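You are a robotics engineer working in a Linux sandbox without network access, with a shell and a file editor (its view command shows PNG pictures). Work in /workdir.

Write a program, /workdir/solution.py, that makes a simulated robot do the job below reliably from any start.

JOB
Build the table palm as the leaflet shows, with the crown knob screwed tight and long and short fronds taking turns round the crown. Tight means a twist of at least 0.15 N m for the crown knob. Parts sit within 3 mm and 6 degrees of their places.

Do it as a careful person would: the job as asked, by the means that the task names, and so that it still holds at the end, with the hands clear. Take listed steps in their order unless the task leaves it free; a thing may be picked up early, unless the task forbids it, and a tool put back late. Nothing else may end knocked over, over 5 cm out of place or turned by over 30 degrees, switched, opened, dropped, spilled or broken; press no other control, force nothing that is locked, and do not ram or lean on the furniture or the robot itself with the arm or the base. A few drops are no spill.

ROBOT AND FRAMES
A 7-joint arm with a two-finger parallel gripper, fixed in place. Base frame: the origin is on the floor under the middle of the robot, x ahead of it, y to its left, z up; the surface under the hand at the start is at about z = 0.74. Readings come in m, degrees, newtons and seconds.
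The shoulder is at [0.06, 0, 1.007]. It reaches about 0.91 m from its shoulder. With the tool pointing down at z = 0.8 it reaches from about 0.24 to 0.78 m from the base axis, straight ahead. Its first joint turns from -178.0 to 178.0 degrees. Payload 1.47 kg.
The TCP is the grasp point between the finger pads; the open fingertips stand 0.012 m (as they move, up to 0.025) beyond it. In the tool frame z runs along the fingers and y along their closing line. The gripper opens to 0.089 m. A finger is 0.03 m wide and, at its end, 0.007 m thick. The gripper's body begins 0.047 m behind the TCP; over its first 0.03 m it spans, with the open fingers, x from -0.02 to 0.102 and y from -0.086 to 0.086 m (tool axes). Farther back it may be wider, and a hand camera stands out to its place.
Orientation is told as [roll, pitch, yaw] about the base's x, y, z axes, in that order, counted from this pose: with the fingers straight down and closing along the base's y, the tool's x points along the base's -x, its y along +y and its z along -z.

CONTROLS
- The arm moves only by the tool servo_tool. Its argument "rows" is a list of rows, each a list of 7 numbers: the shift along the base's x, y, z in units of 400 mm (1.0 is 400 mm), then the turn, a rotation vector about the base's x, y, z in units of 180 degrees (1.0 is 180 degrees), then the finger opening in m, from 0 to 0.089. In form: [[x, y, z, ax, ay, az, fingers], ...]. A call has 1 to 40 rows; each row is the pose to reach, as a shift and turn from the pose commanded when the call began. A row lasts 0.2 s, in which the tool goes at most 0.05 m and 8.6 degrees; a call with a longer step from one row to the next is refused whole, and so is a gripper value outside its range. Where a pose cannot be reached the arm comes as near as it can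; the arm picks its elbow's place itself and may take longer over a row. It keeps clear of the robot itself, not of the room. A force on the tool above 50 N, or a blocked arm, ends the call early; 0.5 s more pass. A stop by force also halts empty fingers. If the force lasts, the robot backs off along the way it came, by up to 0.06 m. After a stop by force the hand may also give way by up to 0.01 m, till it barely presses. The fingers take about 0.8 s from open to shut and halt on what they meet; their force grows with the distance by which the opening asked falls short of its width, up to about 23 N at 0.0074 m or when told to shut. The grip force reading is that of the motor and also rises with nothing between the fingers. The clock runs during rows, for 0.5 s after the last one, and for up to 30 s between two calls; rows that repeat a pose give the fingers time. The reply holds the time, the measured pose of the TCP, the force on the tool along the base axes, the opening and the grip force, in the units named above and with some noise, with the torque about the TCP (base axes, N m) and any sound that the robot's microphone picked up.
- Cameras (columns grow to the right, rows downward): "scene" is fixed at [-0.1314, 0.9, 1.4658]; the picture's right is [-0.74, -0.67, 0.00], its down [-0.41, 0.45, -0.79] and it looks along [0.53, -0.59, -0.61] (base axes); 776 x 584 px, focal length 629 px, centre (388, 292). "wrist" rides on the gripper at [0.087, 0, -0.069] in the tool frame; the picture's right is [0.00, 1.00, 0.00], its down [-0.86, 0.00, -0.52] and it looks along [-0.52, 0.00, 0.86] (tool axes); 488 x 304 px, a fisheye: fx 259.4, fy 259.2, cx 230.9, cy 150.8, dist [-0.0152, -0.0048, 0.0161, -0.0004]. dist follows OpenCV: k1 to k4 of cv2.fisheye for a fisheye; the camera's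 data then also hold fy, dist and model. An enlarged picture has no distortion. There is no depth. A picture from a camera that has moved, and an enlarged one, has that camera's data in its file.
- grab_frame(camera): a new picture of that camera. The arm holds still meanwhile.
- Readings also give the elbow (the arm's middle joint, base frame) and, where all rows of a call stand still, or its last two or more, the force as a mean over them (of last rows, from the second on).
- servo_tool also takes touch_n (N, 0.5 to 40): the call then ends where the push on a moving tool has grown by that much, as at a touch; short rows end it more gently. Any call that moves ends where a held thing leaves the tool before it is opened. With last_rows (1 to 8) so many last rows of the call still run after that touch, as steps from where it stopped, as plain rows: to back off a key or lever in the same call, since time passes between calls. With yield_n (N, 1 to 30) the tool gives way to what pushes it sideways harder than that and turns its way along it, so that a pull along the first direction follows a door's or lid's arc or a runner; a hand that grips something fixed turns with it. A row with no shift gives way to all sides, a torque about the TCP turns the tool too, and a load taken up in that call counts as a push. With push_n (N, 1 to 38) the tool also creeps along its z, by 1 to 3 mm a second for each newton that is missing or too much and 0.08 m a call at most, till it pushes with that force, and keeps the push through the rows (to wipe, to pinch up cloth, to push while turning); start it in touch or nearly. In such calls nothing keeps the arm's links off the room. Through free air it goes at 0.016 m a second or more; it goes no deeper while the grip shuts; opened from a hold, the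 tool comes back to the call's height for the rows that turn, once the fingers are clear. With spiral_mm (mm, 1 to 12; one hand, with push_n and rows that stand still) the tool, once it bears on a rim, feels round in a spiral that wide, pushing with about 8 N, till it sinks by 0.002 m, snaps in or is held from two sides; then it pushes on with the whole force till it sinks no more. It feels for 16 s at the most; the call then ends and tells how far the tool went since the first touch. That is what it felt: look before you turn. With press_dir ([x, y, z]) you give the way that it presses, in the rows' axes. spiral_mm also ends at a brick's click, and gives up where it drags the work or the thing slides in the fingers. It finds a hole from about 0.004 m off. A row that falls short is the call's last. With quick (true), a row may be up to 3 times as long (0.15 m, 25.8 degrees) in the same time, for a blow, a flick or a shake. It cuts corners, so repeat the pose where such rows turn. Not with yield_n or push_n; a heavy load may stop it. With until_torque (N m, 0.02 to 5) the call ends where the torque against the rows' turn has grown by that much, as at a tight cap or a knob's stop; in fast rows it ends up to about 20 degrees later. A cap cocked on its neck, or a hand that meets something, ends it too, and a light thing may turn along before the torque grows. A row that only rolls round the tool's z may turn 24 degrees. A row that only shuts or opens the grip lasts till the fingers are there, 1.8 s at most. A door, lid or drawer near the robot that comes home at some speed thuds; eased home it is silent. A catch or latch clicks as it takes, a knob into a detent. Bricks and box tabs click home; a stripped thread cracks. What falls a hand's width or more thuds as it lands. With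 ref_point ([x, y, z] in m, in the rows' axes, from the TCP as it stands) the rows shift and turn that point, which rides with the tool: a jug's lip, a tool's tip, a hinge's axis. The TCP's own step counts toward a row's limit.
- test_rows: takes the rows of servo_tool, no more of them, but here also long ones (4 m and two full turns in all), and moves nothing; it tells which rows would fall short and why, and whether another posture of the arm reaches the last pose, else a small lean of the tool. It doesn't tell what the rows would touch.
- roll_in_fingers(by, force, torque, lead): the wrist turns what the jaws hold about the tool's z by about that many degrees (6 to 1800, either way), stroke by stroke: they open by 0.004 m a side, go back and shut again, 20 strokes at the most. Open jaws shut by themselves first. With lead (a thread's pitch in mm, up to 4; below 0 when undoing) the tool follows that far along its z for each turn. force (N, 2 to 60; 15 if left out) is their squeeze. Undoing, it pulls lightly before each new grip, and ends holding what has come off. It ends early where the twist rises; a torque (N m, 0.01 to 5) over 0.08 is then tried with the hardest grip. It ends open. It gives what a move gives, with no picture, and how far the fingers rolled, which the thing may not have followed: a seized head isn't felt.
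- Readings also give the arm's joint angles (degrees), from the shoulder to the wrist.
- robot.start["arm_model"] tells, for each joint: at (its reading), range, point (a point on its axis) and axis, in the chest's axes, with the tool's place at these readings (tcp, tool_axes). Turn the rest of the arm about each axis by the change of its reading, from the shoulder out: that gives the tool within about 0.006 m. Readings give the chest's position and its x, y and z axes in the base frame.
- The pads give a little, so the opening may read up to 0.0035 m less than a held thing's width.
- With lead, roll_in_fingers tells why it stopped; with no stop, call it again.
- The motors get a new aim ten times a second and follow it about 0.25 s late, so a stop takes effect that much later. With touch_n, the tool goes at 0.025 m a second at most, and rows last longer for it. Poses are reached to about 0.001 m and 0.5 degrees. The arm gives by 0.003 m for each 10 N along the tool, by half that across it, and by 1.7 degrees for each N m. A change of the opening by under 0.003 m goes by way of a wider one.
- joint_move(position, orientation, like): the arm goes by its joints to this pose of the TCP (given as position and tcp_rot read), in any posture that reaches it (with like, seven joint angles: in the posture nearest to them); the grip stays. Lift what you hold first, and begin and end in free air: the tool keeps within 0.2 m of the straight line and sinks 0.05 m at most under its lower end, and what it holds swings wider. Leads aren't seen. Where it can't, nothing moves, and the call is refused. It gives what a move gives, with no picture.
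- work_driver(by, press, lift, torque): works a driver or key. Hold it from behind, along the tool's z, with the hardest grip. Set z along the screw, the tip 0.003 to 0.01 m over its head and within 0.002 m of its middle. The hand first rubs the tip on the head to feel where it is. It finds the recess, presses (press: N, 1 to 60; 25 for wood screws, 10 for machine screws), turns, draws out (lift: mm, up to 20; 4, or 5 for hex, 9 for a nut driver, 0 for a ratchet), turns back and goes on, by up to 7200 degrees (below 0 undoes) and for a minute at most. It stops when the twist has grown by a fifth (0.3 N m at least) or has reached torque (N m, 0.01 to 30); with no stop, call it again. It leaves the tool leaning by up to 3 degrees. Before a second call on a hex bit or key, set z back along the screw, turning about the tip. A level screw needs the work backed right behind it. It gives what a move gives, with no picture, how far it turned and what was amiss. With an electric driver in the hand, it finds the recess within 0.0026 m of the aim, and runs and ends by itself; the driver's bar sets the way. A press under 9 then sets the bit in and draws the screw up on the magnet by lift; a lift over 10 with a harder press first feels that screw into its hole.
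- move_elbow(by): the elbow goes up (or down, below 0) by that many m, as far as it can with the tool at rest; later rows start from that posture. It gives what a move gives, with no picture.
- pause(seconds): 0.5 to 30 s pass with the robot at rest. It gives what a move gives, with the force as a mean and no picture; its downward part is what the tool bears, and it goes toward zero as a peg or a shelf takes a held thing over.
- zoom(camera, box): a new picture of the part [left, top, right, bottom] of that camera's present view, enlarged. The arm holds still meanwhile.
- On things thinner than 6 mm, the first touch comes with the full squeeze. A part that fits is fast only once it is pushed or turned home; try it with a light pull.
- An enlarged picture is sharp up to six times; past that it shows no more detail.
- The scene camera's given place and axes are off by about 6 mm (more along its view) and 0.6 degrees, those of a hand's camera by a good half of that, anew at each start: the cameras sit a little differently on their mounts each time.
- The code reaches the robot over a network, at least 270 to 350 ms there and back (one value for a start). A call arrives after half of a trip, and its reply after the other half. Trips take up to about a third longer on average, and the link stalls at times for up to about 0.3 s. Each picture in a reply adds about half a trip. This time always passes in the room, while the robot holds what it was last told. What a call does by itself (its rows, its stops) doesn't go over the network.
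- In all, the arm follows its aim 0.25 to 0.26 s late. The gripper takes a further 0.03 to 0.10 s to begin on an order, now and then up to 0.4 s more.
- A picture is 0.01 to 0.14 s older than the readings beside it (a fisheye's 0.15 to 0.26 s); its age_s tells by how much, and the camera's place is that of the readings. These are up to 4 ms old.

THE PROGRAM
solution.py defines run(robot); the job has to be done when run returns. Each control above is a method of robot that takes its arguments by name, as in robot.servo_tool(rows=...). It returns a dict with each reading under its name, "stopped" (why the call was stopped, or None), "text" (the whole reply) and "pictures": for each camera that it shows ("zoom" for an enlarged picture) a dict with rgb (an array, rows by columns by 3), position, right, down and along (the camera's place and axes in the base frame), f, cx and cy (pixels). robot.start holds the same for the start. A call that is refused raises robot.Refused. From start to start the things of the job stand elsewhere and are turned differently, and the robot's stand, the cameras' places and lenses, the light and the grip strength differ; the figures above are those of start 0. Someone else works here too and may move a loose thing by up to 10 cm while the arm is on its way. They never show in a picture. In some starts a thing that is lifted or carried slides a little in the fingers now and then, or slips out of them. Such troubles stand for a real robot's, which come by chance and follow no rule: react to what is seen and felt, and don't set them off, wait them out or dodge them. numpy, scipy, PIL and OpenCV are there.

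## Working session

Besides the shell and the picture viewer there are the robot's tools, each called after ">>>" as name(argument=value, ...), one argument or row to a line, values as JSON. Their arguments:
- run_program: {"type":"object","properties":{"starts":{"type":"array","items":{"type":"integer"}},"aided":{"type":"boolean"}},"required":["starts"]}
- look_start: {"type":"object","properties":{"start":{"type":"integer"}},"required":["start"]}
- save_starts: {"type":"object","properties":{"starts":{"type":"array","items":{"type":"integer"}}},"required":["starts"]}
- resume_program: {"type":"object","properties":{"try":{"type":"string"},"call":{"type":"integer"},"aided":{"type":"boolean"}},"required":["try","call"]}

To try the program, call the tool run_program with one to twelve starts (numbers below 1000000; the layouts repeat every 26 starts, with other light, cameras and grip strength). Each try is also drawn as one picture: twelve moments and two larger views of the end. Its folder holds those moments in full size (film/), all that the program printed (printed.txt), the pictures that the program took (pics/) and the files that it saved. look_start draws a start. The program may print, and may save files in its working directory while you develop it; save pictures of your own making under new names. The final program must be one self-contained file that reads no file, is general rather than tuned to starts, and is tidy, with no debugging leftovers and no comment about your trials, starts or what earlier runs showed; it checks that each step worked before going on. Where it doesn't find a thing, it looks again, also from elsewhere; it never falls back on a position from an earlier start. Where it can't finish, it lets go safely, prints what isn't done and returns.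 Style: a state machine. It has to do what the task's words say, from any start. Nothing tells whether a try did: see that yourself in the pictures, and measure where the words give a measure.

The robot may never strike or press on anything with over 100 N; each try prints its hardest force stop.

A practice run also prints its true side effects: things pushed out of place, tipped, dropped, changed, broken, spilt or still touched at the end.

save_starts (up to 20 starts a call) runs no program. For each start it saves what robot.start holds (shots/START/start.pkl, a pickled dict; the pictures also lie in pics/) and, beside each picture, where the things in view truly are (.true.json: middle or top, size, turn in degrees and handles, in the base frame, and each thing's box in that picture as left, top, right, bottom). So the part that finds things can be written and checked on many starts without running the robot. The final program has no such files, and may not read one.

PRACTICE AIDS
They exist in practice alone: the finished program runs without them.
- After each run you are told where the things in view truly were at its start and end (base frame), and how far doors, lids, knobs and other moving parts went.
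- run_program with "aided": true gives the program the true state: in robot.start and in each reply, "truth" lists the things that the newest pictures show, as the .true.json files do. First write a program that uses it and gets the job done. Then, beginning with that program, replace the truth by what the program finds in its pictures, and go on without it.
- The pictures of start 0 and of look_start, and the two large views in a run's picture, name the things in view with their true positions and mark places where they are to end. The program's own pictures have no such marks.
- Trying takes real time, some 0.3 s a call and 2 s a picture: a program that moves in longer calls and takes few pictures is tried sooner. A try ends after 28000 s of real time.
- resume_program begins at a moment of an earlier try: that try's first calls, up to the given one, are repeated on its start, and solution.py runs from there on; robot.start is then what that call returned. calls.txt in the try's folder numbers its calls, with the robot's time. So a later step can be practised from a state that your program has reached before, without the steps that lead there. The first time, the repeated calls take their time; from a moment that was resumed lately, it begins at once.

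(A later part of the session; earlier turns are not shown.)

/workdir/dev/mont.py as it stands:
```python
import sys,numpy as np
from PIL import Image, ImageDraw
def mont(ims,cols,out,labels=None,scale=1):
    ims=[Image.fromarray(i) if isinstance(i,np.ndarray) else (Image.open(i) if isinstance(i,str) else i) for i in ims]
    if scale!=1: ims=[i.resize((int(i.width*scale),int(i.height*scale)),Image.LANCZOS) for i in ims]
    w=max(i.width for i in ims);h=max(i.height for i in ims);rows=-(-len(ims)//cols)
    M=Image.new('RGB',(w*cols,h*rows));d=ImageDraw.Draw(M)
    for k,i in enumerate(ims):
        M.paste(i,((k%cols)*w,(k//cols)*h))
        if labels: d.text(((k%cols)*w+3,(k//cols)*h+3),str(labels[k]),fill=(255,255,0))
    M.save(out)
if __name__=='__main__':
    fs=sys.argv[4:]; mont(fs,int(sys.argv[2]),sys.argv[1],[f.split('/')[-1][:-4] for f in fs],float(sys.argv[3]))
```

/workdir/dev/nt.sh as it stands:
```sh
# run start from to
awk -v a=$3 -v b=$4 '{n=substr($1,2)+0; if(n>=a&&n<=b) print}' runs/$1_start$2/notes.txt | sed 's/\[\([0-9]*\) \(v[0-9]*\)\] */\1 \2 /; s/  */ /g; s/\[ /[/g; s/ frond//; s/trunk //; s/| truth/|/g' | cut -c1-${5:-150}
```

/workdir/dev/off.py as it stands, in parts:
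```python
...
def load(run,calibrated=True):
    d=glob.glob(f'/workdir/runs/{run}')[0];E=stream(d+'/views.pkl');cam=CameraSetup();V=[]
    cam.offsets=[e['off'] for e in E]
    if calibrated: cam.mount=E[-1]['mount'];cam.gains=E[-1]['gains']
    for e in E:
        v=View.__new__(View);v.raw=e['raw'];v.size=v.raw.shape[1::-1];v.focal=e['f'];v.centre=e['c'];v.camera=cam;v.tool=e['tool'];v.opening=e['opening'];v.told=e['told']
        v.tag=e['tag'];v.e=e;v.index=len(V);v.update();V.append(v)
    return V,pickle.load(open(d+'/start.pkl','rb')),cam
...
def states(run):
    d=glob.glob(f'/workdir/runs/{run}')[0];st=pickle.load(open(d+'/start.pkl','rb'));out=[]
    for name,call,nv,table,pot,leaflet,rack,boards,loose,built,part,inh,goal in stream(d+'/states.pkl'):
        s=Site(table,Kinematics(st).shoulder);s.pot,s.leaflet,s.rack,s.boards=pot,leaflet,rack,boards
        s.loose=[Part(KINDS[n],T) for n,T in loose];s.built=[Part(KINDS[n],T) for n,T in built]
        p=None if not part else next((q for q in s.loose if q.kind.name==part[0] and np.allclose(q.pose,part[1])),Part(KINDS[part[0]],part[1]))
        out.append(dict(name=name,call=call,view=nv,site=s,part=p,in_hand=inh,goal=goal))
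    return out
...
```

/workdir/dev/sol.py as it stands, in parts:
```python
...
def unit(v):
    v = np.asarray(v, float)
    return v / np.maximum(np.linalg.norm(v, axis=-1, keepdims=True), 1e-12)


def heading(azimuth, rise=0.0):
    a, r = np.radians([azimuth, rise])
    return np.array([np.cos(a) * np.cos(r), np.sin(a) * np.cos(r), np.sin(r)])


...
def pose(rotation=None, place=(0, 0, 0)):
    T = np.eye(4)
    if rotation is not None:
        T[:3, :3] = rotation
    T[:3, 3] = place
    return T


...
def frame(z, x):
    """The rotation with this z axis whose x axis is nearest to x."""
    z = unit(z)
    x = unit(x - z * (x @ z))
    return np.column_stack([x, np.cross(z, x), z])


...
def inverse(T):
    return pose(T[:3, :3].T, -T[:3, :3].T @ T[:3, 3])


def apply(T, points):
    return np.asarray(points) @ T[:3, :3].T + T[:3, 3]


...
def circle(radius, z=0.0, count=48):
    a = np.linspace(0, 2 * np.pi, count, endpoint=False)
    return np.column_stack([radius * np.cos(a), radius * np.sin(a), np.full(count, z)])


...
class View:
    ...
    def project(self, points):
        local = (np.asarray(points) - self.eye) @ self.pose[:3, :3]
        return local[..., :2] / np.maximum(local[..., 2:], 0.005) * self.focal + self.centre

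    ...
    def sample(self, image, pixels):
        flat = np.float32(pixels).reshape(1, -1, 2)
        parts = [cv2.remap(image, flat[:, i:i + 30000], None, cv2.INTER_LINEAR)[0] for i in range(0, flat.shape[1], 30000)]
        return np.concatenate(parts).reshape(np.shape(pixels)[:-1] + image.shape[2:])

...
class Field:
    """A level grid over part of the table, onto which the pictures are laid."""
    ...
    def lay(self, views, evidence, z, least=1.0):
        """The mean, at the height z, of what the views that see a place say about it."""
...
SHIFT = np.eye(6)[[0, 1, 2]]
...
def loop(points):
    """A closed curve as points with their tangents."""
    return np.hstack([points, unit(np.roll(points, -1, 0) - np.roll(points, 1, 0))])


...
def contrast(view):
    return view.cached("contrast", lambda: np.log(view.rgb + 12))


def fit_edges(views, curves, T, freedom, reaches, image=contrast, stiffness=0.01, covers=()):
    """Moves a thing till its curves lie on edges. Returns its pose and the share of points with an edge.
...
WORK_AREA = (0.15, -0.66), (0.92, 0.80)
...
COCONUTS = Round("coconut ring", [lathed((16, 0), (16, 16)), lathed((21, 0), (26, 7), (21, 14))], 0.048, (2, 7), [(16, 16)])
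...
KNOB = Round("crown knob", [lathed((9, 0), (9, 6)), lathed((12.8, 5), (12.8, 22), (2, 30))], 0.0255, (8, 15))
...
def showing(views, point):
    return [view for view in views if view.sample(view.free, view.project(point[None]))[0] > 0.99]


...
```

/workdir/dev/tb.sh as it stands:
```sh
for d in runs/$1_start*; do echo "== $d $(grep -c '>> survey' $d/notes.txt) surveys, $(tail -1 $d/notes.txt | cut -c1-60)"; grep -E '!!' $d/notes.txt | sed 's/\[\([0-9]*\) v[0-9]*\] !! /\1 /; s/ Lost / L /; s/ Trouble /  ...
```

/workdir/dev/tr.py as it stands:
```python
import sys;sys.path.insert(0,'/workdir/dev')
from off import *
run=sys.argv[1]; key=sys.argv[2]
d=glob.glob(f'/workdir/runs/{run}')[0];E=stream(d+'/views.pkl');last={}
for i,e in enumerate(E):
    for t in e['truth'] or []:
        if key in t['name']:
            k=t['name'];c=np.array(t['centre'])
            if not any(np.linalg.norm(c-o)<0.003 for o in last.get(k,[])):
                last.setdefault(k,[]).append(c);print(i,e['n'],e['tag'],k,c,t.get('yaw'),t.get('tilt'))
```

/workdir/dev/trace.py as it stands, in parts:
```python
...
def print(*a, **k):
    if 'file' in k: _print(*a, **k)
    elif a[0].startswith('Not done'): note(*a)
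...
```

>>> run_program(
  starts=[52,54,58,61,62,53,55,56],
  aided=true,
)

```text
start 52: the program ran to its end; ended at 629 s after 335 calls; force stops 0; side effects: palm knob on the floor; picture: runs/018_start52/film.png
truly, at the start (base frame, m): weighted palm pot middle [0.567, 0.174, 0.851], turned 162.0 degrees; trunk foot middle [0.361, 0.423, 0.761], turned 94.0 degrees; trunk section middle [0.446, 0.347, 0.761], turned -179.0 degrees; trunk section middle [0.557, 0.385, 0.753], turned 161.0 degrees; trunk section middle [0.318, 0.33, 0.761], turned -145.0 degrees; trunk section middle [0.244, 0.602, 0.753], turned -34.0 degrees; coconut ring middle [0.382, 0.206, 0.748], turned -93.0 degrees; slotted crown middle [0.275, 0.434, 0.757], turned 73.0 degrees; long frond middle [0.344, 0.025, 0.775], turned -2.0 degrees; short frond middle [0.292, 0.142, 0.75], turned -153.0 degrees; long frond middle [0.339, -0.105, 0.775], turned -2.0 degrees; short frond middle [0.329, -0.039, 0.794], turned -2.0 degrees; long frond middle [0.502, -0.314, 0.768], turned 157.0 degrees; short frond middle [0.412, -0.31, 0.752], turned -167.0 degrees; long frond middle [0.336, -0.17, 0.775], turned -2.0 degrees; short frond middle [0.466, -0.11, 0.794], turned -2.0 degrees
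truly, at the end (base frame, m): weighted palm pot middle [0.567, 0.174, 0.851], turned 162.0 degrees; trunk foot middle [0.457, 0.0, 0.761], turned 62.0 degrees; trunk section middle [0.546, 0.295, 0.753], turned -94.0 degrees; trunk section middle [0.392, 0.295, 0.758], turned 134.0 degrees; trunk section middle [0.29, 0.769, 0.756], turned -163.0 degrees; trunk section middle [0.367, 0.562, 0.761], turned -35.0 degrees; coconut ring middle [0.334, 0.447, 0.756], turned 176.0 degrees; slotted crown middle [0.353, 0.266, 0.751], turned 159.0 degrees; short frond middle [0.292, 0.142, 0.75], turned -153.0 degrees; short frond middle [0.329, -0.039, 0.794], turned -2.0 degrees; long frond middle [0.458, 0.494, 0.776], turned 85.0 degrees; short frond middle [0.466, -0.11, 0.794], turned -2.0 degrees; crown knob middle [0.971, 0.822, 0.015], turned 50.0 degrees; trunk parts board middle [0.375, 0.456, 0.744], turned -90.0 degrees

start 54: the program ran to its end; ended at 773 s after 369 calls; force stops 0; side effects: none; picture: runs/018_start54/film.png
truly, at the start (base frame, m): weighted palm pot middle [0.577, 0.068, 0.851], turned 86.0 degrees; trunk foot middle [0.408, 0.494, 0.761], turned -175.0 degrees; trunk section middle [0.227, 0.299, 0.753], turned 52.0 degrees; trunk section middle [0.279, 0.093, 0.753], turned 17.0 degrees; trunk section middle [0.558, 0.22, 0.753], turned 115.0 degrees; trunk section middle [0.327, 0.266, 0.761], turned -112.0 degrees; coconut ring middle [0.203, 0.439, 0.748], turned 35.0 degrees; slotted crown middle [0.241, 0.198, 0.751], turned 136.0 degrees; long frond middle [0.349, -0.089, 0.775], turned 0.0 degrees; short frond middle [0.477, -0.154, 0.794], turned 0.0 degrees; long frond middle [0.35, -0.219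, 0.775], turned 0.0 degrees; short frond middle [0.337, -0.155, 0.794], turned 0.0 degrees; long frond middle [0.527, -0.38, 0.768], turned -17.0 degrees; short frond middle [0.387, 0.001, 0.754], turned 149.0 degrees; long frond middle [0.328, -0.34, 0.761], turned 92.0 degrees; short frond middle [0.478, -0.219, 0.794], turned 0.0 degrees
truly, at the end (base frame, m): weighted palm pot middle [0.577, 0.068, 0.851], turned 86.0 degrees; trunk foot middle [0.623, 0.403, 0.769], turned 71.0 degrees; trunk section middle [0.498, 0.34, 0.753], turned -67.0 degrees; trunk section middle [0.412, 0.304, 0.764], turned -89.0 degrees; trunk section middle [0.412, 0.34, 0.761], turned 52.0 degrees; coconut ring middle [0.301, 0.376, 0.756], turned -158.0 degrees; slotted crown middle [0.447, 0.456, 0.759], turned -78.0 degrees; long frond middle [0.349, -0.089, 0.775], turned 0.0 degrees; short frond middle [0.477, -0.154, 0.794], turned 0.0 degrees; long frond middle [0.35, -0.219, 0.775], turned 0.0 degrees; short frond middle [0.337, -0.155, 0.794], turned 0.0 degrees; long frond middle [0.537, 0.323, 0.769], turned -72.0 degrees; short frond middle [0.387, 0.001, 0.755], turned 149.0 degrees; long frond middle [0.328, -0.34, 0.761], turned 92.0 degrees; short frond middle [0.478, -0.219, 0.794], turned 0.0 degrees; crown knob middle [0.332, 0.096, 0.755], turned -116.0 degrees

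start 58: the program ran to its end; ended at 730 s after 398 calls; force stops 0; side effects: none; picture: runs/018_start58/film.png
truly, at the start (base frame, m): weighted palm pot middle [0.483, 0.252, 0.851], turned -88.0 degrees; trunk foot middle [0.599, 0.471, 0.753], turned 100.0 degrees; trunk section middle [0.313, 0.661, 0.753], turned 34.0 degrees; trunk section middle [0.473, 0.512, 0.761], turned 167.0 degrees; trunk section middle [0.443, 0.715, 0.753], turned 5.0 degrees; trunk section middle [0.451, 0.446, 0.761], turned -96.0 degrees; coconut ring middle [0.291, 0.545, 0.748], turned -126.0 degrees; slotted crown middle [0.405, 0.603, 0.759], turned -51.0 degrees; long frond middle [0.329, 0.016, 0.761], turned 14.0 degrees; short frond middle [0.647, 0.234, 0.749], turned -116.0 degrees; long frond middle [0.4, -0.069, 0.775], turned 2.0 degrees; short frond middle [0.324, 0.255, 0.749], turned -33.0 degrees; long frond middle [0.639, -0.147, 0.761], turned 166.0 degrees; short frond middle [0.523, 0.066, 0.794], turned 2.0 degrees; long frond middle [0.458, -0.206, 0.768], turned 66.0 degrees; short frond middle [0.527, -0.064, 0.794], turned 2.0 degrees
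truly, at the end (base frame, m): weighted palm pot middle [0.483, 0.252, 0.851], turned -88.0 degrees; trunk foot middle [0.58, 0.152, 0.753], turned 89.0 degrees; trunk section middle [0.607, 0.619, 0.753], turned -134.0 degrees; trunk section middle [0.312, 0.61, 0.756], turned 158.0 degrees; trunk section middle [0.443, 0.715, 0.753], turned 5.0 degrees; trunk section middle [0.263, 0.515, 0.753], turned -109.0 degrees; coconut ring middle [0.291, 0.548, 0.748], turned -125.0 degrees; slotted crown middle [0.405, 0.604, 0.759], turned -51.0 degrees; long frond middle [0.329, 0.016, 0.761], turned 14.0 degrees; short frond middle [0.654, 0.19, 0.75], turned -134.0 degrees; long frond middle [0.4, -0.069, 0.775], turned 2.0 degrees; short frond middle [0.324, 0.255, 0.749], turned -33.0 degrees; long frond middle [0.639, -0.147, 0.761], turned 166.0 degrees; short frond middle [0.523, 0.066, 0.794], turned 2.0 degrees; long frond middle [0.646, 0.254, 0.768], turned 146.0 degrees; short frond middle [0.527, -0.064, 0.794], turned 2.0 degrees

start 61: the program ran to its end; ended at 734 s after 405 calls; force stops 0; side effects: none; picture: runs/018_start61/film.png
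truly, at the start (base frame, m): weighted palm pot middle [0.665, 0.182, 0.851], turned -38.0 degrees; trunk foot middle [0.523, 0.378, 0.761], turned -170.0 degrees; trunk section middle [0.634, 0.574, 0.753], turned -106.0 degrees; trunk section middle [0.645, 0.426, 0.753], turned -39.0 degrees; trunk section middle [0.474, 0.145, 0.753], turned 125.0 degrees; trunk section middle [0.453, 0.532, 0.761], turned -165.0 degrees; coconut ring middle [0.333, 0.498, 0.748], turned 72.0 degrees; slotted crown middle [0.339, 0.343, 0.751], turned -130.0 degrees; long frond middle [0.446, 0.021, 0.775], turned -4.0 degrees; short frond middle [0.335, 0.161, 0.75], turned 118.0 degrees; long frond middle [0.437, -0.109, 0.775], turned -4.0 degrees; short frond middle [0.429, -0.043, 0.794], turned -4.0 degrees; long frond middle [0.562, -0.222, 0.769], turned 151.0 degrees; short frond middle [0.573, 0.012, 0.794], turned -4.0 degrees; long frond middle [0.356, -0.272, 0.768], turned -49.0 degrees; short frond middle [0.564, -0.118, 0.794], turned -4.0 degrees
truly, at the end (base frame, m): weighted palm pot middle [0.665, 0.182, 0.851], turned -38.0 degrees; trunk foot middle [0.484, 0.209, 0.76], turned 42.0 degrees; trunk section middle [0.555, 0.36, 0.764], turned -172.0 degrees; trunk section middle [0.565, 0.251, 0.756], turned 111.0 degrees; trunk section middle [0.524, 0.421, 0.761], turned 128.0 degrees; trunk section middle [0.396, 0.532, 0.761], turned -98.0 degrees; coconut ring middle [0.44, 0.373, 0.756], turned 70.0 degrees; slotted crown middle [0.443, 0.197, 0.769], turned -179.0 degrees; long frond middle [0.446, 0.021, 0.775], turned -4.0 degrees; short frond middle [0.335, 0.161, 0.75], turned 118.0 degrees; long frond middle [0.437, -0.109, 0.775],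 turned -4.0 degrees; short frond middle [0.429, -0.043, 0.794], turned -4.0 degrees; long frond middle [0.562, -0.222, 0.769], turned 151.0 degrees; short frond middle [0.573, 0.012, 0.794], turned -4.0 degrees; long frond middle [0.569, 0.159, 0.768], turned 112.0 degrees; short frond middle [0.564, -0.118, 0.794], turned -4.0 degrees

start 62: the program ran to its end; ended at 640 s after 353 calls; force stops 0; side effects: palm frond4 on the floor; picture: runs/018_start62/film.png
truly, at the start (base frame, m): weighted palm pot middle [0.492, 0.139, 0.851], turned -78.0 degrees; trunk foot middle [0.562, 0.399, 0.753], turned 37.0 degrees; trunk section middle [0.416, 0.287, 0.761], turned 13.0 degrees; trunk section middle [0.576, 0.279, 0.753], turned 75.0 degrees; trunk section middle [0.562, 0.616, 0.753], turned 170.0 degrees; trunk section middle [0.473, 0.507, 0.761], turned 69.0 degrees; coconut ring middle [0.288, 0.452, 0.748], turned 171.0 degrees; slotted crown middle [0.396, 0.548, 0.759], turned 109.0 degrees; long frond middle [0.382, -0.022, 0.775], turned 0.0 degrees; short frond middle [0.509, -0.087, 0.794], turned 0.0 degrees; long frond middle [0.382, -0.152, 0.775], turned 0.0 degrees; short frond middle [0.369, -0.087, 0.794], turned 0.0 degrees; long frond middle [0.549, -0.34, 0.768], turned -58.0 degrees; short frond middle [0.285, 0.079, 0.742], turned 54.0 degrees; long frond middle [0.377, -0.341, 0.757], turned -155.0 degrees; short frond middle [0.509, -0.152, 0.794], turned 0.0 degrees
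truly, at the end (base frame, m): weighted palm pot middle [0.492, 0.139, 0.851], turned -78.0 degrees; trunk foot middle [0.62, 0.067, 0.753], turned 58.0 degrees; trunk section middle [0.491, 0.319, 0.761], turned 29.0 degrees; trunk section middle [0.379, 0.187, 0.756], turned 24.0 degrees; trunk section middle [0.596, 0.39, 0.753], turned -173.0 degrees; trunk section middle [0.409, 0.431, 0.761], turned 78.0 degrees; coconut ring middle [0.482, 0.385, 0.756], turned 152.0 degrees; slotted crown middle [0.485, 0.037, 0.755], turned 146.0 degrees; long frond middle [0.382, -0.022, 0.775], turned 0.0 degrees; short frond middle [0.509, -0.087, 0.794], turned 0.0 degrees; long frond middle [0.382, -0.152, 0.775], turned 0.0 degrees; short frond middle [0.369, -0.087, 0.794], turned 0.0 degrees; short frond middle [0.285, 0.079, 0.742], turned 54.0 degrees; long frond middle [0.377, -0.341, 0.757], turned -155.0 degrees; short frond middle [0.509, -0.152, 0.794], turned 0.0 degrees; crown knob middle [0.512, 0.342, 0.763], turned 94.0 degrees

start 53: the program ran to its end; ended at 733 s after 433 calls; force stops 0; side effects: none; picture: runs/018_start53/film.png
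truly, at the start (base frame, m): weighted palm pot middle [0.639, 0.137, 0.851], turned -112.0 degrees; trunk foot middle [0.569, 0.37, 0.761], turned 113.0 degrees; trunk section middle [0.633, 0.459, 0.753], turned 127.0 degrees; trunk section middle [0.494, 0.596, 0.753], turned 72.0 degrees; trunk section middle [0.345, 0.44, 0.753], turned 54.0 degrees; trunk section middle [0.575, 0.583, 0.753], turned -106.0 degrees; coconut ring middle [0.351, 0.534, 0.748], turned -97.0 degrees; slotted crown middle [0.446, 0.504, 0.759], turned 6.0 degrees; long frond middle [0.418, 0.169, 0.757], turned 165.0 degrees; short frond middle [0.557, -0.098, 0.794], turned 1.0 degrees; long frond middle [0.43, -0.165, 0.775], turned 1.0 degrees; short frond middle [0.417, -0.1, 0.794], turned 1.0 degrees; long frond middle [0.568, -0.279, 0.757], turned -13.0 degrees; short frond middle [0.556, -0.033, 0.794], turned 1.0 degrees; long frond middle [0.431, -0.23, 0.775], turned 1.0 degrees; short frond middle [0.558, -0.163, 0.794], turned 1.0 degrees
truly, at the end (base frame, m): weighted palm pot middle [0.584, 0.16, 0.851], turned -110.0 degrees; trunk foot middle [0.44, 0.235, 0.758], turned 112.0 degrees; trunk section middle [0.404, 0.392, 0.764], turned 178.0 degrees; trunk section middle [0.509, 0.369, 0.761], turned 79.0 degrees; trunk section middle [0.523, 0.441, 0.764], turned 14.0 degrees; trunk section middle [0.441, 0.349, 0.761], turned -104.0 degrees; coconut ring middle [0.426, 0.31, 0.756], turned 122.0 degrees; slotted crown middle [0.515, 0.289, 0.759], turned 102.0 degrees; long frond middle [0.418, 0.169, 0.757], turned 165.0 degrees; short frond middle [0.557, -0.098, 0.794], turned 1.0 degrees; long frond middle [0.43, -0.165, 0.775], turned 1.0 degrees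; short frond middle [0.417, -0.1, 0.794], turned 1.0 degrees; long frond middle [0.568, -0.279, 0.757], turned -13.0 degrees; short frond middle [0.556, -0.033, 0.794], turned 1.0 degrees; long frond middle [0.431, -0.23, 0.775], turned 1.0 degrees; short frond middle [0.558, -0.163, 0.794], turned 1.0 degrees

start 55: the program ran to its end; ended at 659 s after 337 calls; force stops 0; side effects: palm trunk0 on the floor; picture: runs/018_start55/film.png
truly, at the start (base frame, m): weighted palm pot middle [0.636, 0.201, 0.851], turned 85.0 degrees; trunk foot middle [0.333, 0.57, 0.753], turned -115.0 degrees; trunk section middle [0.616, 0.564, 0.753], turned 113.0 degrees; trunk section middle [0.613, 0.329, 0.753], turned -17.0 degrees; trunk section middle [0.371, 0.257, 0.753], turned 173.0 degrees; trunk section middle [0.421, 0.577, 0.761], turned -79.0 degrees; coconut ring middle [0.322, 0.481, 0.748], turned 43.0 degrees; slotted crown middle [0.544, 0.586, 0.759], turned 9.0 degrees; long frond middle [0.423, 0.009, 0.775], turned 4.0 degrees; short frond middle [0.385, 0.129, 0.749], turned 130.0 degrees; long frond middle [0.433, -0.121, 0.775], turned 4.0 degrees; short frond middle [0.415, -0.057, 0.794], turned 4.0 degrees; long frond middle [0.577, -0.175, 0.775], turned 4.0 degrees; short frond middle [0.55, 0.019, 0.794], turned 4.0 degrees; long frond middle [0.438, -0.186, 0.775], turned 4.0 degrees; short frond middle [0.56, -0.111, 0.794], turned 4.0 degrees
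truly, at the end (base frame, m): weighted palm pot middle [0.636, 0.201, 0.851], turned 85.0 degrees; trunk foot middle [0.604, 0.39, 0.753], turned -115.0 degrees; trunk section middle [0.216, 0.424, 0.016], turned 163.0 degrees; trunk section middle [0.347, 0.521, 0.753], turned -122.0 degrees; trunk section middle [0.416, 0.227, 0.753], turned -8.0 degrees; trunk section middle [0.466, 0.447, 0.764], turned 11.0 degrees; coconut ring middle [0.654, 0.682, 0.764], turned 59.0 degrees; slotted crown middle [0.5, 0.198, 0.751], turned 59.0 degrees; long frond middle [0.423, 0.009, 0.775], turned 4.0 degrees; short frond middle [0.385, 0.129, 0.749], turned 130.0 degrees; short frond middle [0.415, -0.057, 0.794], turned 4.0 degrees; long frond middle [0.577, -0.175, 0.775], turned 4.0 degrees; short frond middle [0.56, -0.111, 0.794], turned 4.0 degrees; crown knob middle [0.355, 0.486, 0.755], turned -180.0 degrees; palm leaflet middle [0.788, 0.522, 0.873], turned -88.0 degrees; trunk parts board middle [0.475, 0.456, 0.744], turned -90.0 degrees

start 56: the program ran to its end; ended at 644 s after 358 calls; force stops 0; side effects: none; picture: runs/018_start56/film.png
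truly, at the start (base frame, m): weighted palm pot middle [0.515, 0.033, 0.851], turned 19.0 degrees; trunk foot middle [0.238, 0.204, 0.753], turned -118.0 degrees; trunk section middle [0.296, 0.435, 0.761], turned -77.0 degrees; trunk section middle [0.523, 0.194, 0.753], turned -94.0 degrees; trunk section middle [0.548, 0.335, 0.753], turned 103.0 degrees; trunk section middle [0.287, 0.052, 0.753], turned 135.0 degrees; coconut ring middle [0.392, 0.24, 0.756], turned 143.0 degrees; slotted crown middle [0.411, 0.419, 0.759], turned -143.0 degrees; long frond middle [0.332, -0.122, 0.775], turned 0.0 degrees; short frond middle [0.459, -0.187, 0.794], turned 0.0 degrees; long frond middle [0.332, -0.252, 0.775], turned 0.0 degrees; short frond middle [0.316, -0.376, 0.757], turned -46.0 degrees; long frond middle [0.447, -0.445, 0.757], turned -37.0 degrees; short frond middle [0.459, -0.122, 0.794], turned 0.0 degrees; long frond middle [0.332, -0.317, 0.775], turned 0.0 degrees; short frond middle [0.686, -0.255, 0.749], turned 170.0 degrees
truly, at the end (base frame, m): weighted palm pot middle [0.515, 0.033, 0.851], turned 19.0 degrees; trunk foot middle [0.455, 0.215, 0.761], turned -112.0 degrees; trunk section middle [0.317, 0.203, 0.761], turned -93.0 degrees; trunk section middle [0.487, 0.143, 0.756], turned 18.0 degrees; trunk section middle [0.444, 0.113, 0.756], turned 63.0 degrees; trunk section middle [0.239, 0.118, 0.756], turned 155.0 degrees; coconut ring middle [0.444, -0.292, 0.756], turned 93.0 degrees; slotted crown middle [0.557, 0.438, 0.769], turned -153.0 degrees; long frond middle [0.332, -0.122, 0.775], turned 0.0 degrees; short frond middle [0.459, -0.187, 0.794], turned 0.0 degrees; long frond middle [0.332, -0.252, 0.775], turned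 0.0 degrees; short frond middle [0.316, -0.376, 0.757], turned -46.0 degrees; long frond middle [0.447, -0.445, 0.757], turned -37.0 degrees; short frond middle [0.459, -0.122, 0.794], turned 0.0 degrees; long frond middle [0.332, -0.317, 0.775], turned 0.0 degrees; short frond middle [0.686, -0.255, 0.749], turned 170.0 degrees
```

```bash
cd /workdir; for d in runs/018*; do grep -h easy $d/notes.txt | awk '{printf "%s>%s:%s,%s,%s ", $4,$5,$6,$7,$8} END {print ""}'; done; grep -h dropped runs/018*/notes.txt | sed 's/.*dropped //; s/trunk //; s/np.float64//; s/, \[.*//' | awk '{print}' | sed 's/crown knob/knob/; s/coconut ring/coco/' | sort -k3,3n -k5,5n | tr '\n' ';'; echo; bash dev/tb.sh 018 | cut -c1-250; python dev/tr.py 018_start53 pot
```

```text
0.0081>0.0058:1.3,0.0081,5.1 0.0081>0.006:1.3,0.0081,4.6 0.0081>0.0062:1.4,0.0081,3.7 0.0081>0.0063:1.7,0.0081,3.0 0.0081>0.0064:1.2,0.0081,3.7 0.0081>0.0065:1.3,0.0081,3.4 0.0081>0.0066:1.5,0.0081,3.2 0.0081>0.0067:1.3,0.0081,2.9 0.0081>0.0068:1.8,0.0072,0.1 

0.0082>0.0058:1.3,0.0082,4.5 0.0082>0.006:1.2,0.0082,4.7 0.0082>0.0062:1.3,0.0082,4.6 0.0082>0.0063:1.3,0.0082,4.5 0.0082>0.0064:1.2,0.0082,5.1 0.0082>0.0065:1.8,0.0071,0.0 


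0.008>0.0058:1.3,0.008,4.3 0.008>0.006:1.2,0.008,4.2 0.008>0.0062:1.3,0.008,3.4 0.008>0.0063:1.2,0.008,4.3 0.008>0.0064:1.2,0.008,4.2 0.008>0.0065:1.3,0.008,4.1 0.008>0.0066:1.9,0.0074,0.1 
0.0081>0.0058:1.2,0.0081,7.1 0.0081>0.006:1.4,0.0081,4.6 0.0081>0.0062:1.3,0.0081,4.9 0.0081>0.0063:1.3,0.0081,5.2 0.0081>0.0064:1.2,0.0081,4.9 0.0081>0.0065:1.3,0.0081,4.4 0.0081>0.0066:1.8,0.0072,0.0 
0.0081>0.0058:1.3,0.0081,7.1 0.0081>0.006:1.2,0.0081,6.9 0.0081>0.0062:1.7,0.0081,7.6 0.0081>0.0063:1.2,0.0081,4.9 0.0081>0.0064:1.3,0.0081,4.9 0.0081>0.0065:1.2,0.0081,3.8 0.0081>0.0066:1.8,0.0067,0.0 
crown tilt 0 h 0.04 v 0.1 -> (0, (0.056);foot tilt 0 h 0.04 v 0.1 -> (11, (0.059);knob tilt 0 h 0.04 v 0.2 -> None;section tilt 0 h 0.04 v 0.2 -> (0, (0.032);section tilt 0 h 0.04 v 0.2 -> (0, (0.046);section tilt 0 h 0.04 v 0.2 -> (0, (0.055);section tilt 0 h 0.04 v 0.2 -> (81, (0.083);coco tilt 0 h 0.12 v 0.2 -> (0, (0.037);coco tilt 0 h 0.12 v 0.2 -> (180, (0.019);foot tilt 0 h 0.12 v 0.1 -> (0, (0.06);foot tilt 0 h 0.12 v 0.2 -> (0, (0.022);foot tilt 0 h 0.12 v 0.2 -> (180, (0.045);section tilt 0 h 0.12 v 0.1 -> (0, (0.156);section tilt 0 h 0.12 v 0.1 -> (81, (0.144);section tilt 0 h 0.12 v 0.2 -> (0, (0.021);section tilt 0 h 0.12 v 0.2 -> (0, (0.067);section tilt 0 h 0.12 v 0.2 -> (23, (0.138);section tilt 0 h 0.12 v 0.2 -> (81, (0.026);crown tilt 0 h 0.24 v 0.2 -> (172, (0.093);knob tilt 0 h 0.24 v 0.1 -> None;knob tilt 0 h 0.24 v 0.2 -> None;section tilt 0 h 0.24 v 0.1 -> (180, (0.182);section tilt 0 h 0.24 v 0.2 -> (0, (0.057);section tilt 0 h 0.24 v 0.2 -> (81, (0.085);section tilt 0 h 0.24 v 0.2 -> (81, (0.164);coco tilt 45 h 0.2 v 0.0 -> (90, (0.317);crown tilt 45 h 0.2 v 0.0 -> (180, (0.109);foot tilt 45 h 0.2 v 0.0 -> (59, (0.112);knob tilt 45 h 0.2 v 0.0 -> None;section tilt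 45 h 0.2 v 0.0 -> (0, (0.174);section tilt 45 h 0.2 v 0.0 -> (0, (0.25);section tilt 45 h 0.2 v 0.0 -> (180, (0.116);section tilt 45 h 0.2 v 0.0 -> (180, (0.153);section tilt 45 h 0.2 v 0.0 -> (81, (0.115);section tilt 45 h 0.2 v 0.0 -> (81, (0.131);section tilt 45 h 0.2 v 0.0 -> (81, (0.172);coco tilt 60 h 0.05 v 0.0 -> (0, (0.013);crown tilt 60 h 0.05 v 0.0 -> (90, (0.037);knob tilt 60 h 0.05 v 0.0 -> None;section tilt 60 h 0.05 v 0.0 -> (0, (0.007);section tilt 60 h 0.05 v 0.0 -> (180, (0.064);section tilt 60 h 0.05 v 0.0 -> (180, (0.081);section tilt 60 h 0.05 v 0.0 -> (81, (0.059);coco tilt 60 h 0.12 v 0.0 -> (0, (0.12);coco tilt 60 h 0.12 v 0.0 -> (180, (0.047);coco tilt 60 h 0.12 v 0.0 -> (180, (0.059);crown tilt 60 h 0.12 v 0.0 -> (0, (0.029);crown tilt 60 h 0.12 v 0.0 -> (180, (0.084);foot tilt 60 h 0.12 v 0.0 -> (180, (0.063);section tilt 60 h 0.12 v 0.0 -> (81, (0.016);section tilt 60 h 0.12 v 0.0 -> (81, (0.216);section tilt 60 h 0.12 v 0.0 -> (81, (0.243);crown tilt 70 h 0.08 v 0.0 -> (90, (0.051);foot tilt 70 h 0.08 v 0.0 -> (0, (0.03);foot tilt 70 h 0.08 v 0.0 -> (119, (0.152);knob tilt 70 h 0.08 v 0.0 -> None;knob tilt 70 h 0.08 v 0.0 -> None;section tilt 70 h 0.08 v 0.0 -> (0, (0.107);section tilt 70 h 0.08 v 0.0 -> (81, (0.057);section tilt 70 h 0.08 v 0.0 -> (81, (0.199);
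== runs/018_start52 2 surveys, [335 v73] END 0 628.3 cpu 118

== runs/018_start53 3 surveys, [433 v89] END 0 732.7 cpu 122
72 calibrate L pictures of gravel do not agree;
== runs/018_start54 3 surveys, [369 v87] END 0 772.1 cpu 158
243 pick L fingers have no proper hold of crown knob;
== runs/018_start55 2 surveys, [337 v68] END 0 658.2 cpu 125

== runs/018_start56 3 surveys, [358 v91] END 0 643.6 cpu 115
58 calibrate L pot's rim is not in sight;
== runs/018_start58 4 surveys, [398 v73] END 0 729.7 cpu 134
8 survey T joint_move was refused: it found no way there; nothing move;183 pick L section has been moved;
== runs/018_start61 2 surveys, [405 v75] END 0 733.2 cpu 133

== runs/018_start62 2 surveys, [353 v73] END 0 639.1 cpu 121

0 4 survey weighted palm pot [0.639 0.137 0.851] -112.0 0
11 47 calibrate weighted palm pot [0.584 0.16  0.851] -110.0 0
```

```bash
cd /workdir; cat > dev/u4.py <<'E'
import sys;sys.path.insert(0,'/workdir/dev')
from off import *
ims=[];labels=[]
for s in (52,53,54,55,56,58,61,62):
    V,st,cam=load(f'018_start{s}')
    close=[v for v in V if v.tag=='choose']
    for v in close[::2]:
        t=min(v.e['truth'],key=lambda t:np.linalg.norm(v.e['target']-t['centre']))
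        c=v.project(v.e['target']).astype(int);h=int(0.045*v.focal/np.linalg.norm(v.eye-v.e['target']))
        im=cv2.getRectSubPix(v.raw,(2*h,2*h),tuple(map(float,c)));ims.append(cv2.resize(im,(200,200),interpolation=cv2.INTER_AREA));labels.append(f"{s} {t['name'][-8:]} {t['tilt']}")
print(len(ims));mont(ims,7,'dev/o.png',labels)
E
python dev/u4.py
```

```text
0Traceback (most recent call last):
  File "/workdir/dev/u4.py", line 11, in <module>
    print(len(ims));mont(ims,7,'dev/o.png',labels)
                    ~~~~^^^^^^^^^^^^^^^^^^^^^^^^^^
  File "/workdir/dev/mont.py", line 6, in mont
    w=max(i.width for i in ims);h=max(i.height for i in ims);rows=-(-len(ims)//cols)
ValueError: max() iterable argument is empty
```

View /workdir/dev/o.png

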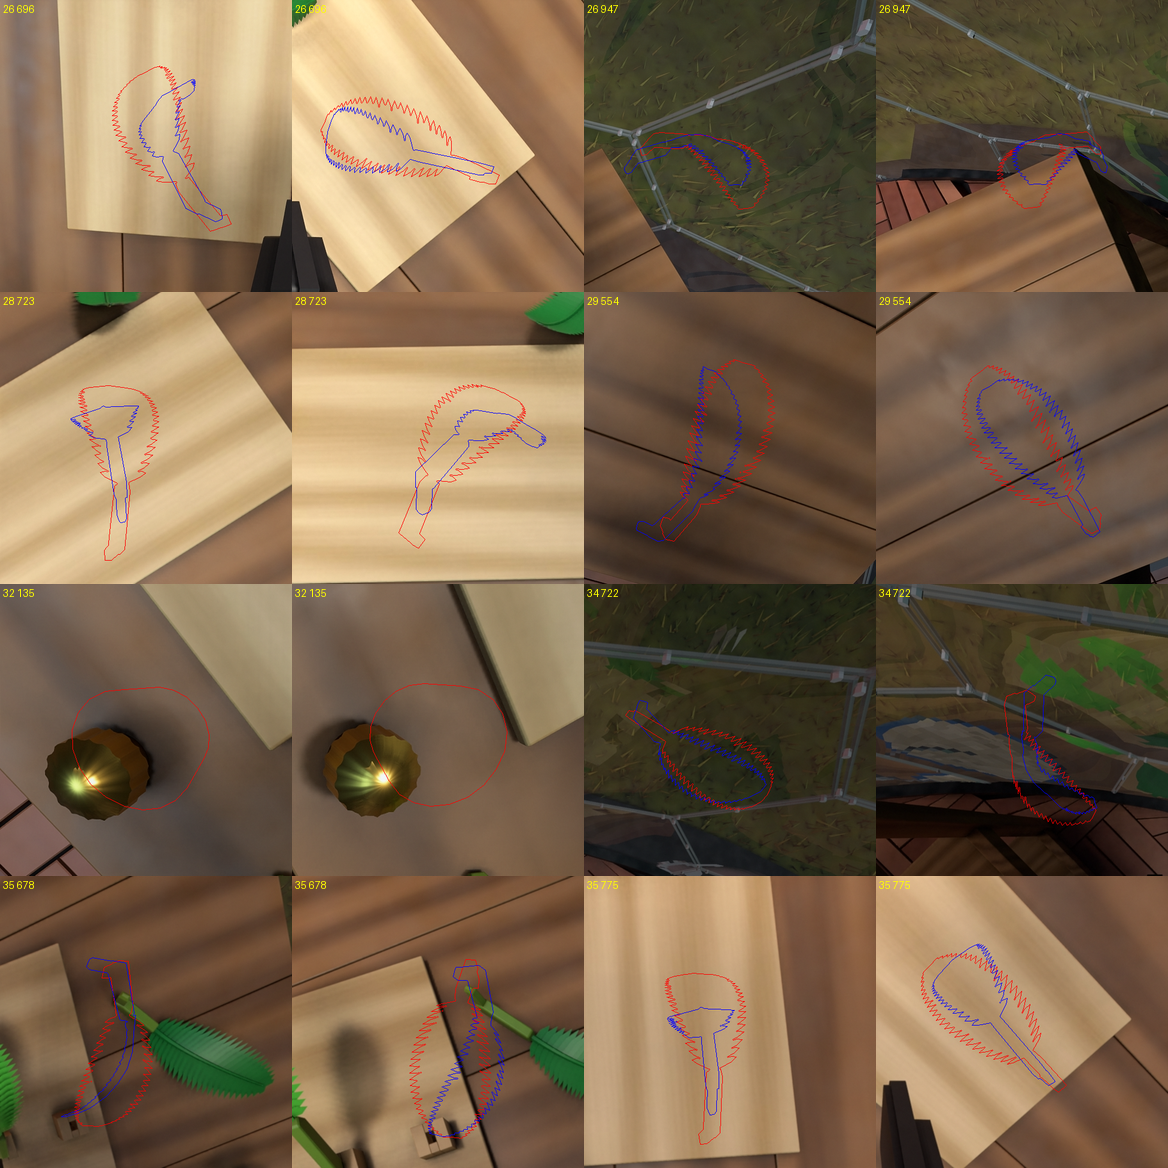

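```bash
cd /workdir; cat > dev/u4.py <<'E'
import sys;sys.path.insert(0,'/workdir/dev')
from off import *
ims=[];labels=[]
for s in (52,53,54,55,56,58,61,62):
    V,st,cam=load(f'018_start{s}')
    last=max(v.index for v in V if v.tag=='survey');close=V[last+1:]
    for v in close[::2]:
        t=min(v.e['truth'],key=lambda t:np.linalg.norm(v.e['target']-t['centre']))
        c=v.project(v.e['target']).astype(int);h=int(0.04*v.focal/np.linalg.norm(v.eye-v.e['target']))
        im=cv2.getRectSubPix(v.raw,(2*h,2*h),tuple(map(float,c)));ims.append(cv2.resize(im,(170,170),interpolation=cv2.INTER_AREA));labels.append(f"{s} {t['name'][-8:]} {t['tilt']}")
print(len(ims));mont(ims,7,'dev/o.png',labels)
E
python dev/u4.py
```

```text
32
```

View /workdir/dev/o.png

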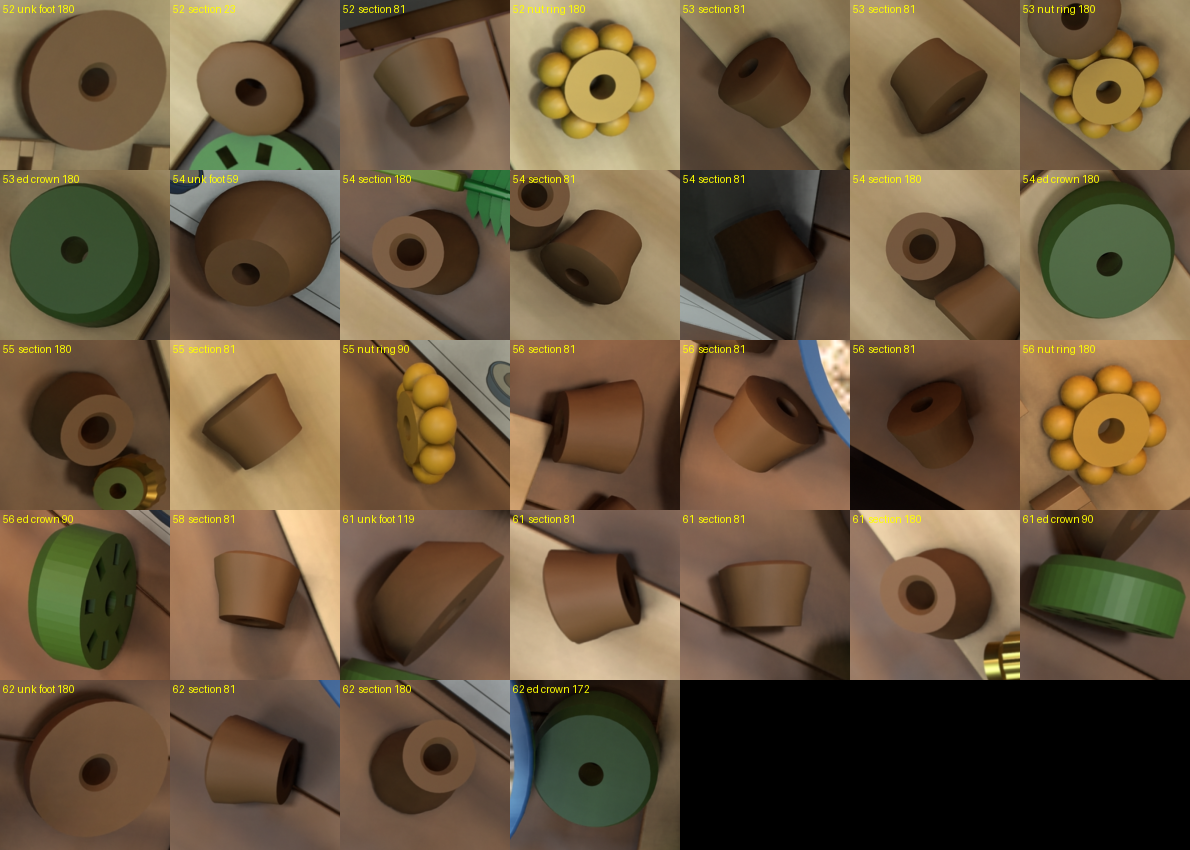

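```bash
cd /workdir; cat > dev/u5.py <<'E'
import sys;sys.path.insert(0,'/workdir/dev')
from off import *
ims=[];labels=[]
for s in (53,54,55,56,58,61,62):
    V,st,cam=load(f'018_start{s}')
    last=max(v.index for v in V if v.tag=='survey');first=last
    while V[first-1].tag=='survey': first-=1
    kn={tuple(t['centre']):t for v in V[first:] for t in v.e['truth'] if 'knob' in t['name']};print(s,list(kn.values())[:1])
    field=Field(*WORK_AREA,0.002);b=cv2.blur(field.lay(V[first:last+1],brassiness,0.755),(9,9))
    site=states(f'018_start{s}')[-1]['site']
    P=[np.array(k) for k in kn][:1] or [p.middle for p in site.loose if p.kind is KNOB]
    for p in P[:1]:
        vs=sorted(showing(V[first:],p),key=lambda v:-v.focal/np.linalg.norm(v.eye-p))
        for v in vs[:2]:
            c=v.project(p);h=int(0.03*v.focal/np.linalg.norm(v.eye-p))
            im=cv2.getRectSubPix(v.raw,(2*h,2*h),tuple(map(float,c)));ims.append(cv2.resize(im,(170,170),interpolation=cv2.INTER_CUBIC));labels.append(f"{s} {2*h}px")
V,st,cam=load('017_start37')
for v in V[80:]:
    kn=[t for t in v.e['truth'] if 'knob' in t['name']]
    if v.tag=='inspect': print(v.index,v.e['n'],kn[:1]);ims.append(cv2.resize(v.raw,(170,170)));labels.append(f"37 {v.e['n']}")
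mont(ims,7,'dev/o.png',labels)
E
python dev/u5.py; bash dev/nt.sh 017 37 440 760 120 | grep -E '!!|refit|width|knobfit' 
```

```text
53 []
54 []
55 []
56 []
58 []
61 []
62 []
91 489 []
92 492 []
105 539 []
106 542 []
119 589 []
120 592 []
133 641 []
134 644 []
149 768 []
150 771 []
445 v80 !! screw Lost the crown knob does not go in
492 v93 refit q0.95 moved 2.1 [377. 330.3 748.1] yaw0 tilt0.0
495 v94 refit q0.95 moved 0.1 [377. 330.2 748.1] yaw0 tilt0.0
498 v94 width 0.026
502 v94 !! screw Lost the part has slipped out of the fingers
542 v107 refit q0.86 moved 2.0 [248.4 352.5 740.1] yaw0 tilt0.0
545 v108 refit q0.84 moved 0.1 [248.4 352.4 740.1] yaw0 tilt0.0
552 v108 !! pick Lost the fingers have no proper hold of the crown knob
592 v121 refit q0.88 moved 1.9 [248.1 353.4 740.1] yaw0 tilt0.0
595 v122 refit q0.86 moved 0.0 [248.2 353.4 740.1] yaw0 tilt0.0
600 v122 width 0.0323
604 v122 !! screw Lost the part has slipped out of the fingers
644 v135 refit q0.86 moved 1.4 [250.5 351.5 740.1] yaw0 tilt0.0
647 v136 refit q0.87 moved 0.3 [250.2 351.7 740.1] yaw0 tilt0.0
652 v136 width 0.0252
731 v138 !! tighten Trouble the knob does not come tight
731 v138 !! choose Lost no crown knob is in sight and in reach
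```

View /workdir/dev/o.png

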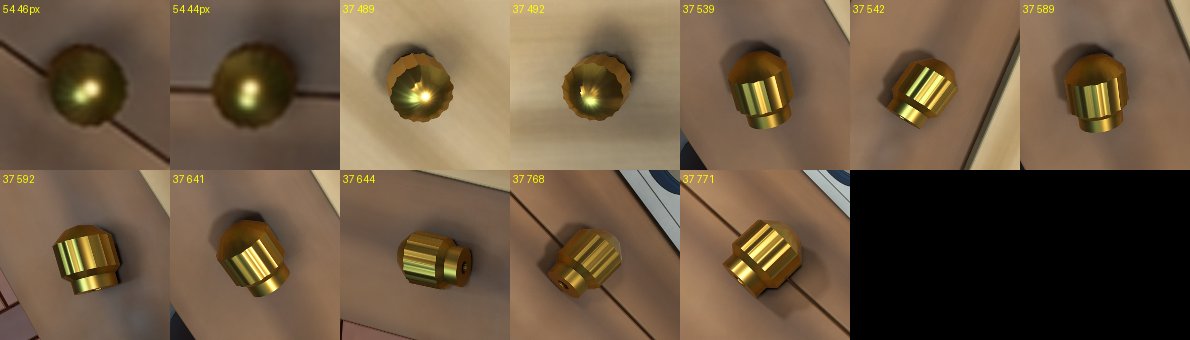

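```bash
cd /workdir; cat > dev/u6.py <<'E'
import sys;sys.path.insert(0,'/workdir/dev')
from off import *
from scipy.optimize import minimize
def balls(v,T,yaw,R,r,z,n=9):
    out=[]
    for k in range(n):
        o=heading(yaw+360/n*k);c=R*o+z*Z;e=apply(inverse(T),v.eye);F=frame(e-c,o)
        a=np.radians(np.linspace(-60,60,13));P=c+r*(np.outer(np.cos(a),F[:,0])+np.outer(np.sin(a),F[:,1]));t=np.outer(-np.sin(a),F[:,0])+np.outer(np.cos(a),F[:,1])
        out.append(np.hstack([P,t]))
    return np.vstack(out)
def raw(views,f):
    tot=0
    for v in views:
        C,T=f(v);P=apply(T,C[:,:3]);px=v.project(P);s=unit(v.project(P+0.001*C[:,3:]@T[:3,:3].T)-px)[:,::-1]*[1,-1]*1.5
        tot+=np.minimum(np.linalg.norm(v.sample(contrast(v),px+s)-v.sample(contrast(v),px-s),axis=1),0.5).mean()
    return tot/len(views)
for s in (52,53,56,61,62):
    V,st,cam=load(f'018_start{s}')
    for i,v in enumerate(V[:-1]):
        if np.linalg.norm(v.e['target']-V[i+1].e['target'])>1e-6 or v.tag in('calibrate','survey'): continue
        t=min(v.e['truth'],key=lambda t:np.linalg.norm(v.e['target']-t['centre']));vs=V[i:i+2]
        if np.linalg.norm(v.e['target']-t['centre'])>0.01 or V[i+1].tag=='pick': continue
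        if 'coconut' in t['name'] and t['tilt'] in (0,180):
            T=pose(None,t['centre']-0.008*Z);T=fit_edges(vs,COCONUTS.edges,T,SHIFT,(0.003,0.0015,0.0008))[0]
            y=max(range(0,40,2),key=lambda y:raw(vs,lambda v:(balls(v,T,y,0.02,0.0065,0.008),T)))
            r=minimize(lambda x:-raw(vs,lambda v:(balls(v,T,x[0],*(x[1:]/1000)),T)),[y,20,6.5,8],method='Nelder-Mead',options=dict(initial_simplex=np.array([y,20,6.5,8])+np.vstack([np.zeros(4),np.diag([2,.5,.5,1])])))
            print(s,'coco',t['tilt'],r.x.round(1),round(r.fun,2),T[2,3].round(4))
        if t['tilt']==180 and 'coco' not in t['name']:
            h=t['size'][2];T=pose(None,t['centre']+h/2*Z);T=fit_edges(vs,loop(circle(0.0055,0,60)),T,SHIFT,(0.003,0.0015,0.0008),stiffness=0.3)[0]
            rs=np.arange(4,31,0.25);sc=np.array([raw(vs,lambda v:(loop(circle(r/1000,0,60)),T)) for r in rs])
            print(s,t['name'],[(r,round(x,2)) for k,(r,x) in enumerate(zip(rs.tolist(),sc.tolist())) if 0<k<len(rs)-1 and x>0.12 and x>=sc[k-1:k+2].max()])
            if 'crown' in t['name']:
                zs=np.arange(1,12,0.5);print('   z',zs[np.argmax([raw(vs,lambda v:(loop(circle(0.029,-z/1000,60)),T)) for z in zs])])
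E
python dev/u6.py
```

```text
52 coco 0 [24.2 20.   6.4  8.5] -0.22 0.7395
52 trunk foot [(5.5, 0.48), (7.25, 0.21), (8.0, 0.17), (27.0, 0.26), (27.5, 0.28)]
52 coco 180 [38.7 20.7  6.   7.7] -0.2 0.7476
53 coco 0 [ 1.6 20.1  6.3  8. ] -0.22 0.7399
53 coco 180 [24.5 20.3  6.2  8.6] -0.21 0.7479
53 slotted crown [(5.5, 0.49), (26.0, 0.48)]
   z 5.0
56 coco 0 [21.  20.2  6.5  7.3] -0.21 0.7478
56 coco 180 [ 5.4 20.2  6.   8. ] -0.21 0.7477
61 coco 0 [28.9 19.8  6.8  8.2] -0.2 0.7399
61 trunk section [(5.25, 0.5), (5.5, 0.5), (5.75, 0.5), (7.0, 0.2), (8.25, 0.16), (14.25, 0.24), (15.25, 0.16)]
62 coco 0 [ 8.8 19.9  6.5  8.1] -0.21 0.7401
62 trunk foot [(5.5, 0.5), (7.0, 0.19), (8.25, 0.13), (26.5, 0.21), (27.75, 0.12)]
62 trunk section [(5.5, 0.5), (7.0, 0.18), (8.25, 0.16), (14.0, 0.23), (15.25, 0.12)]
```

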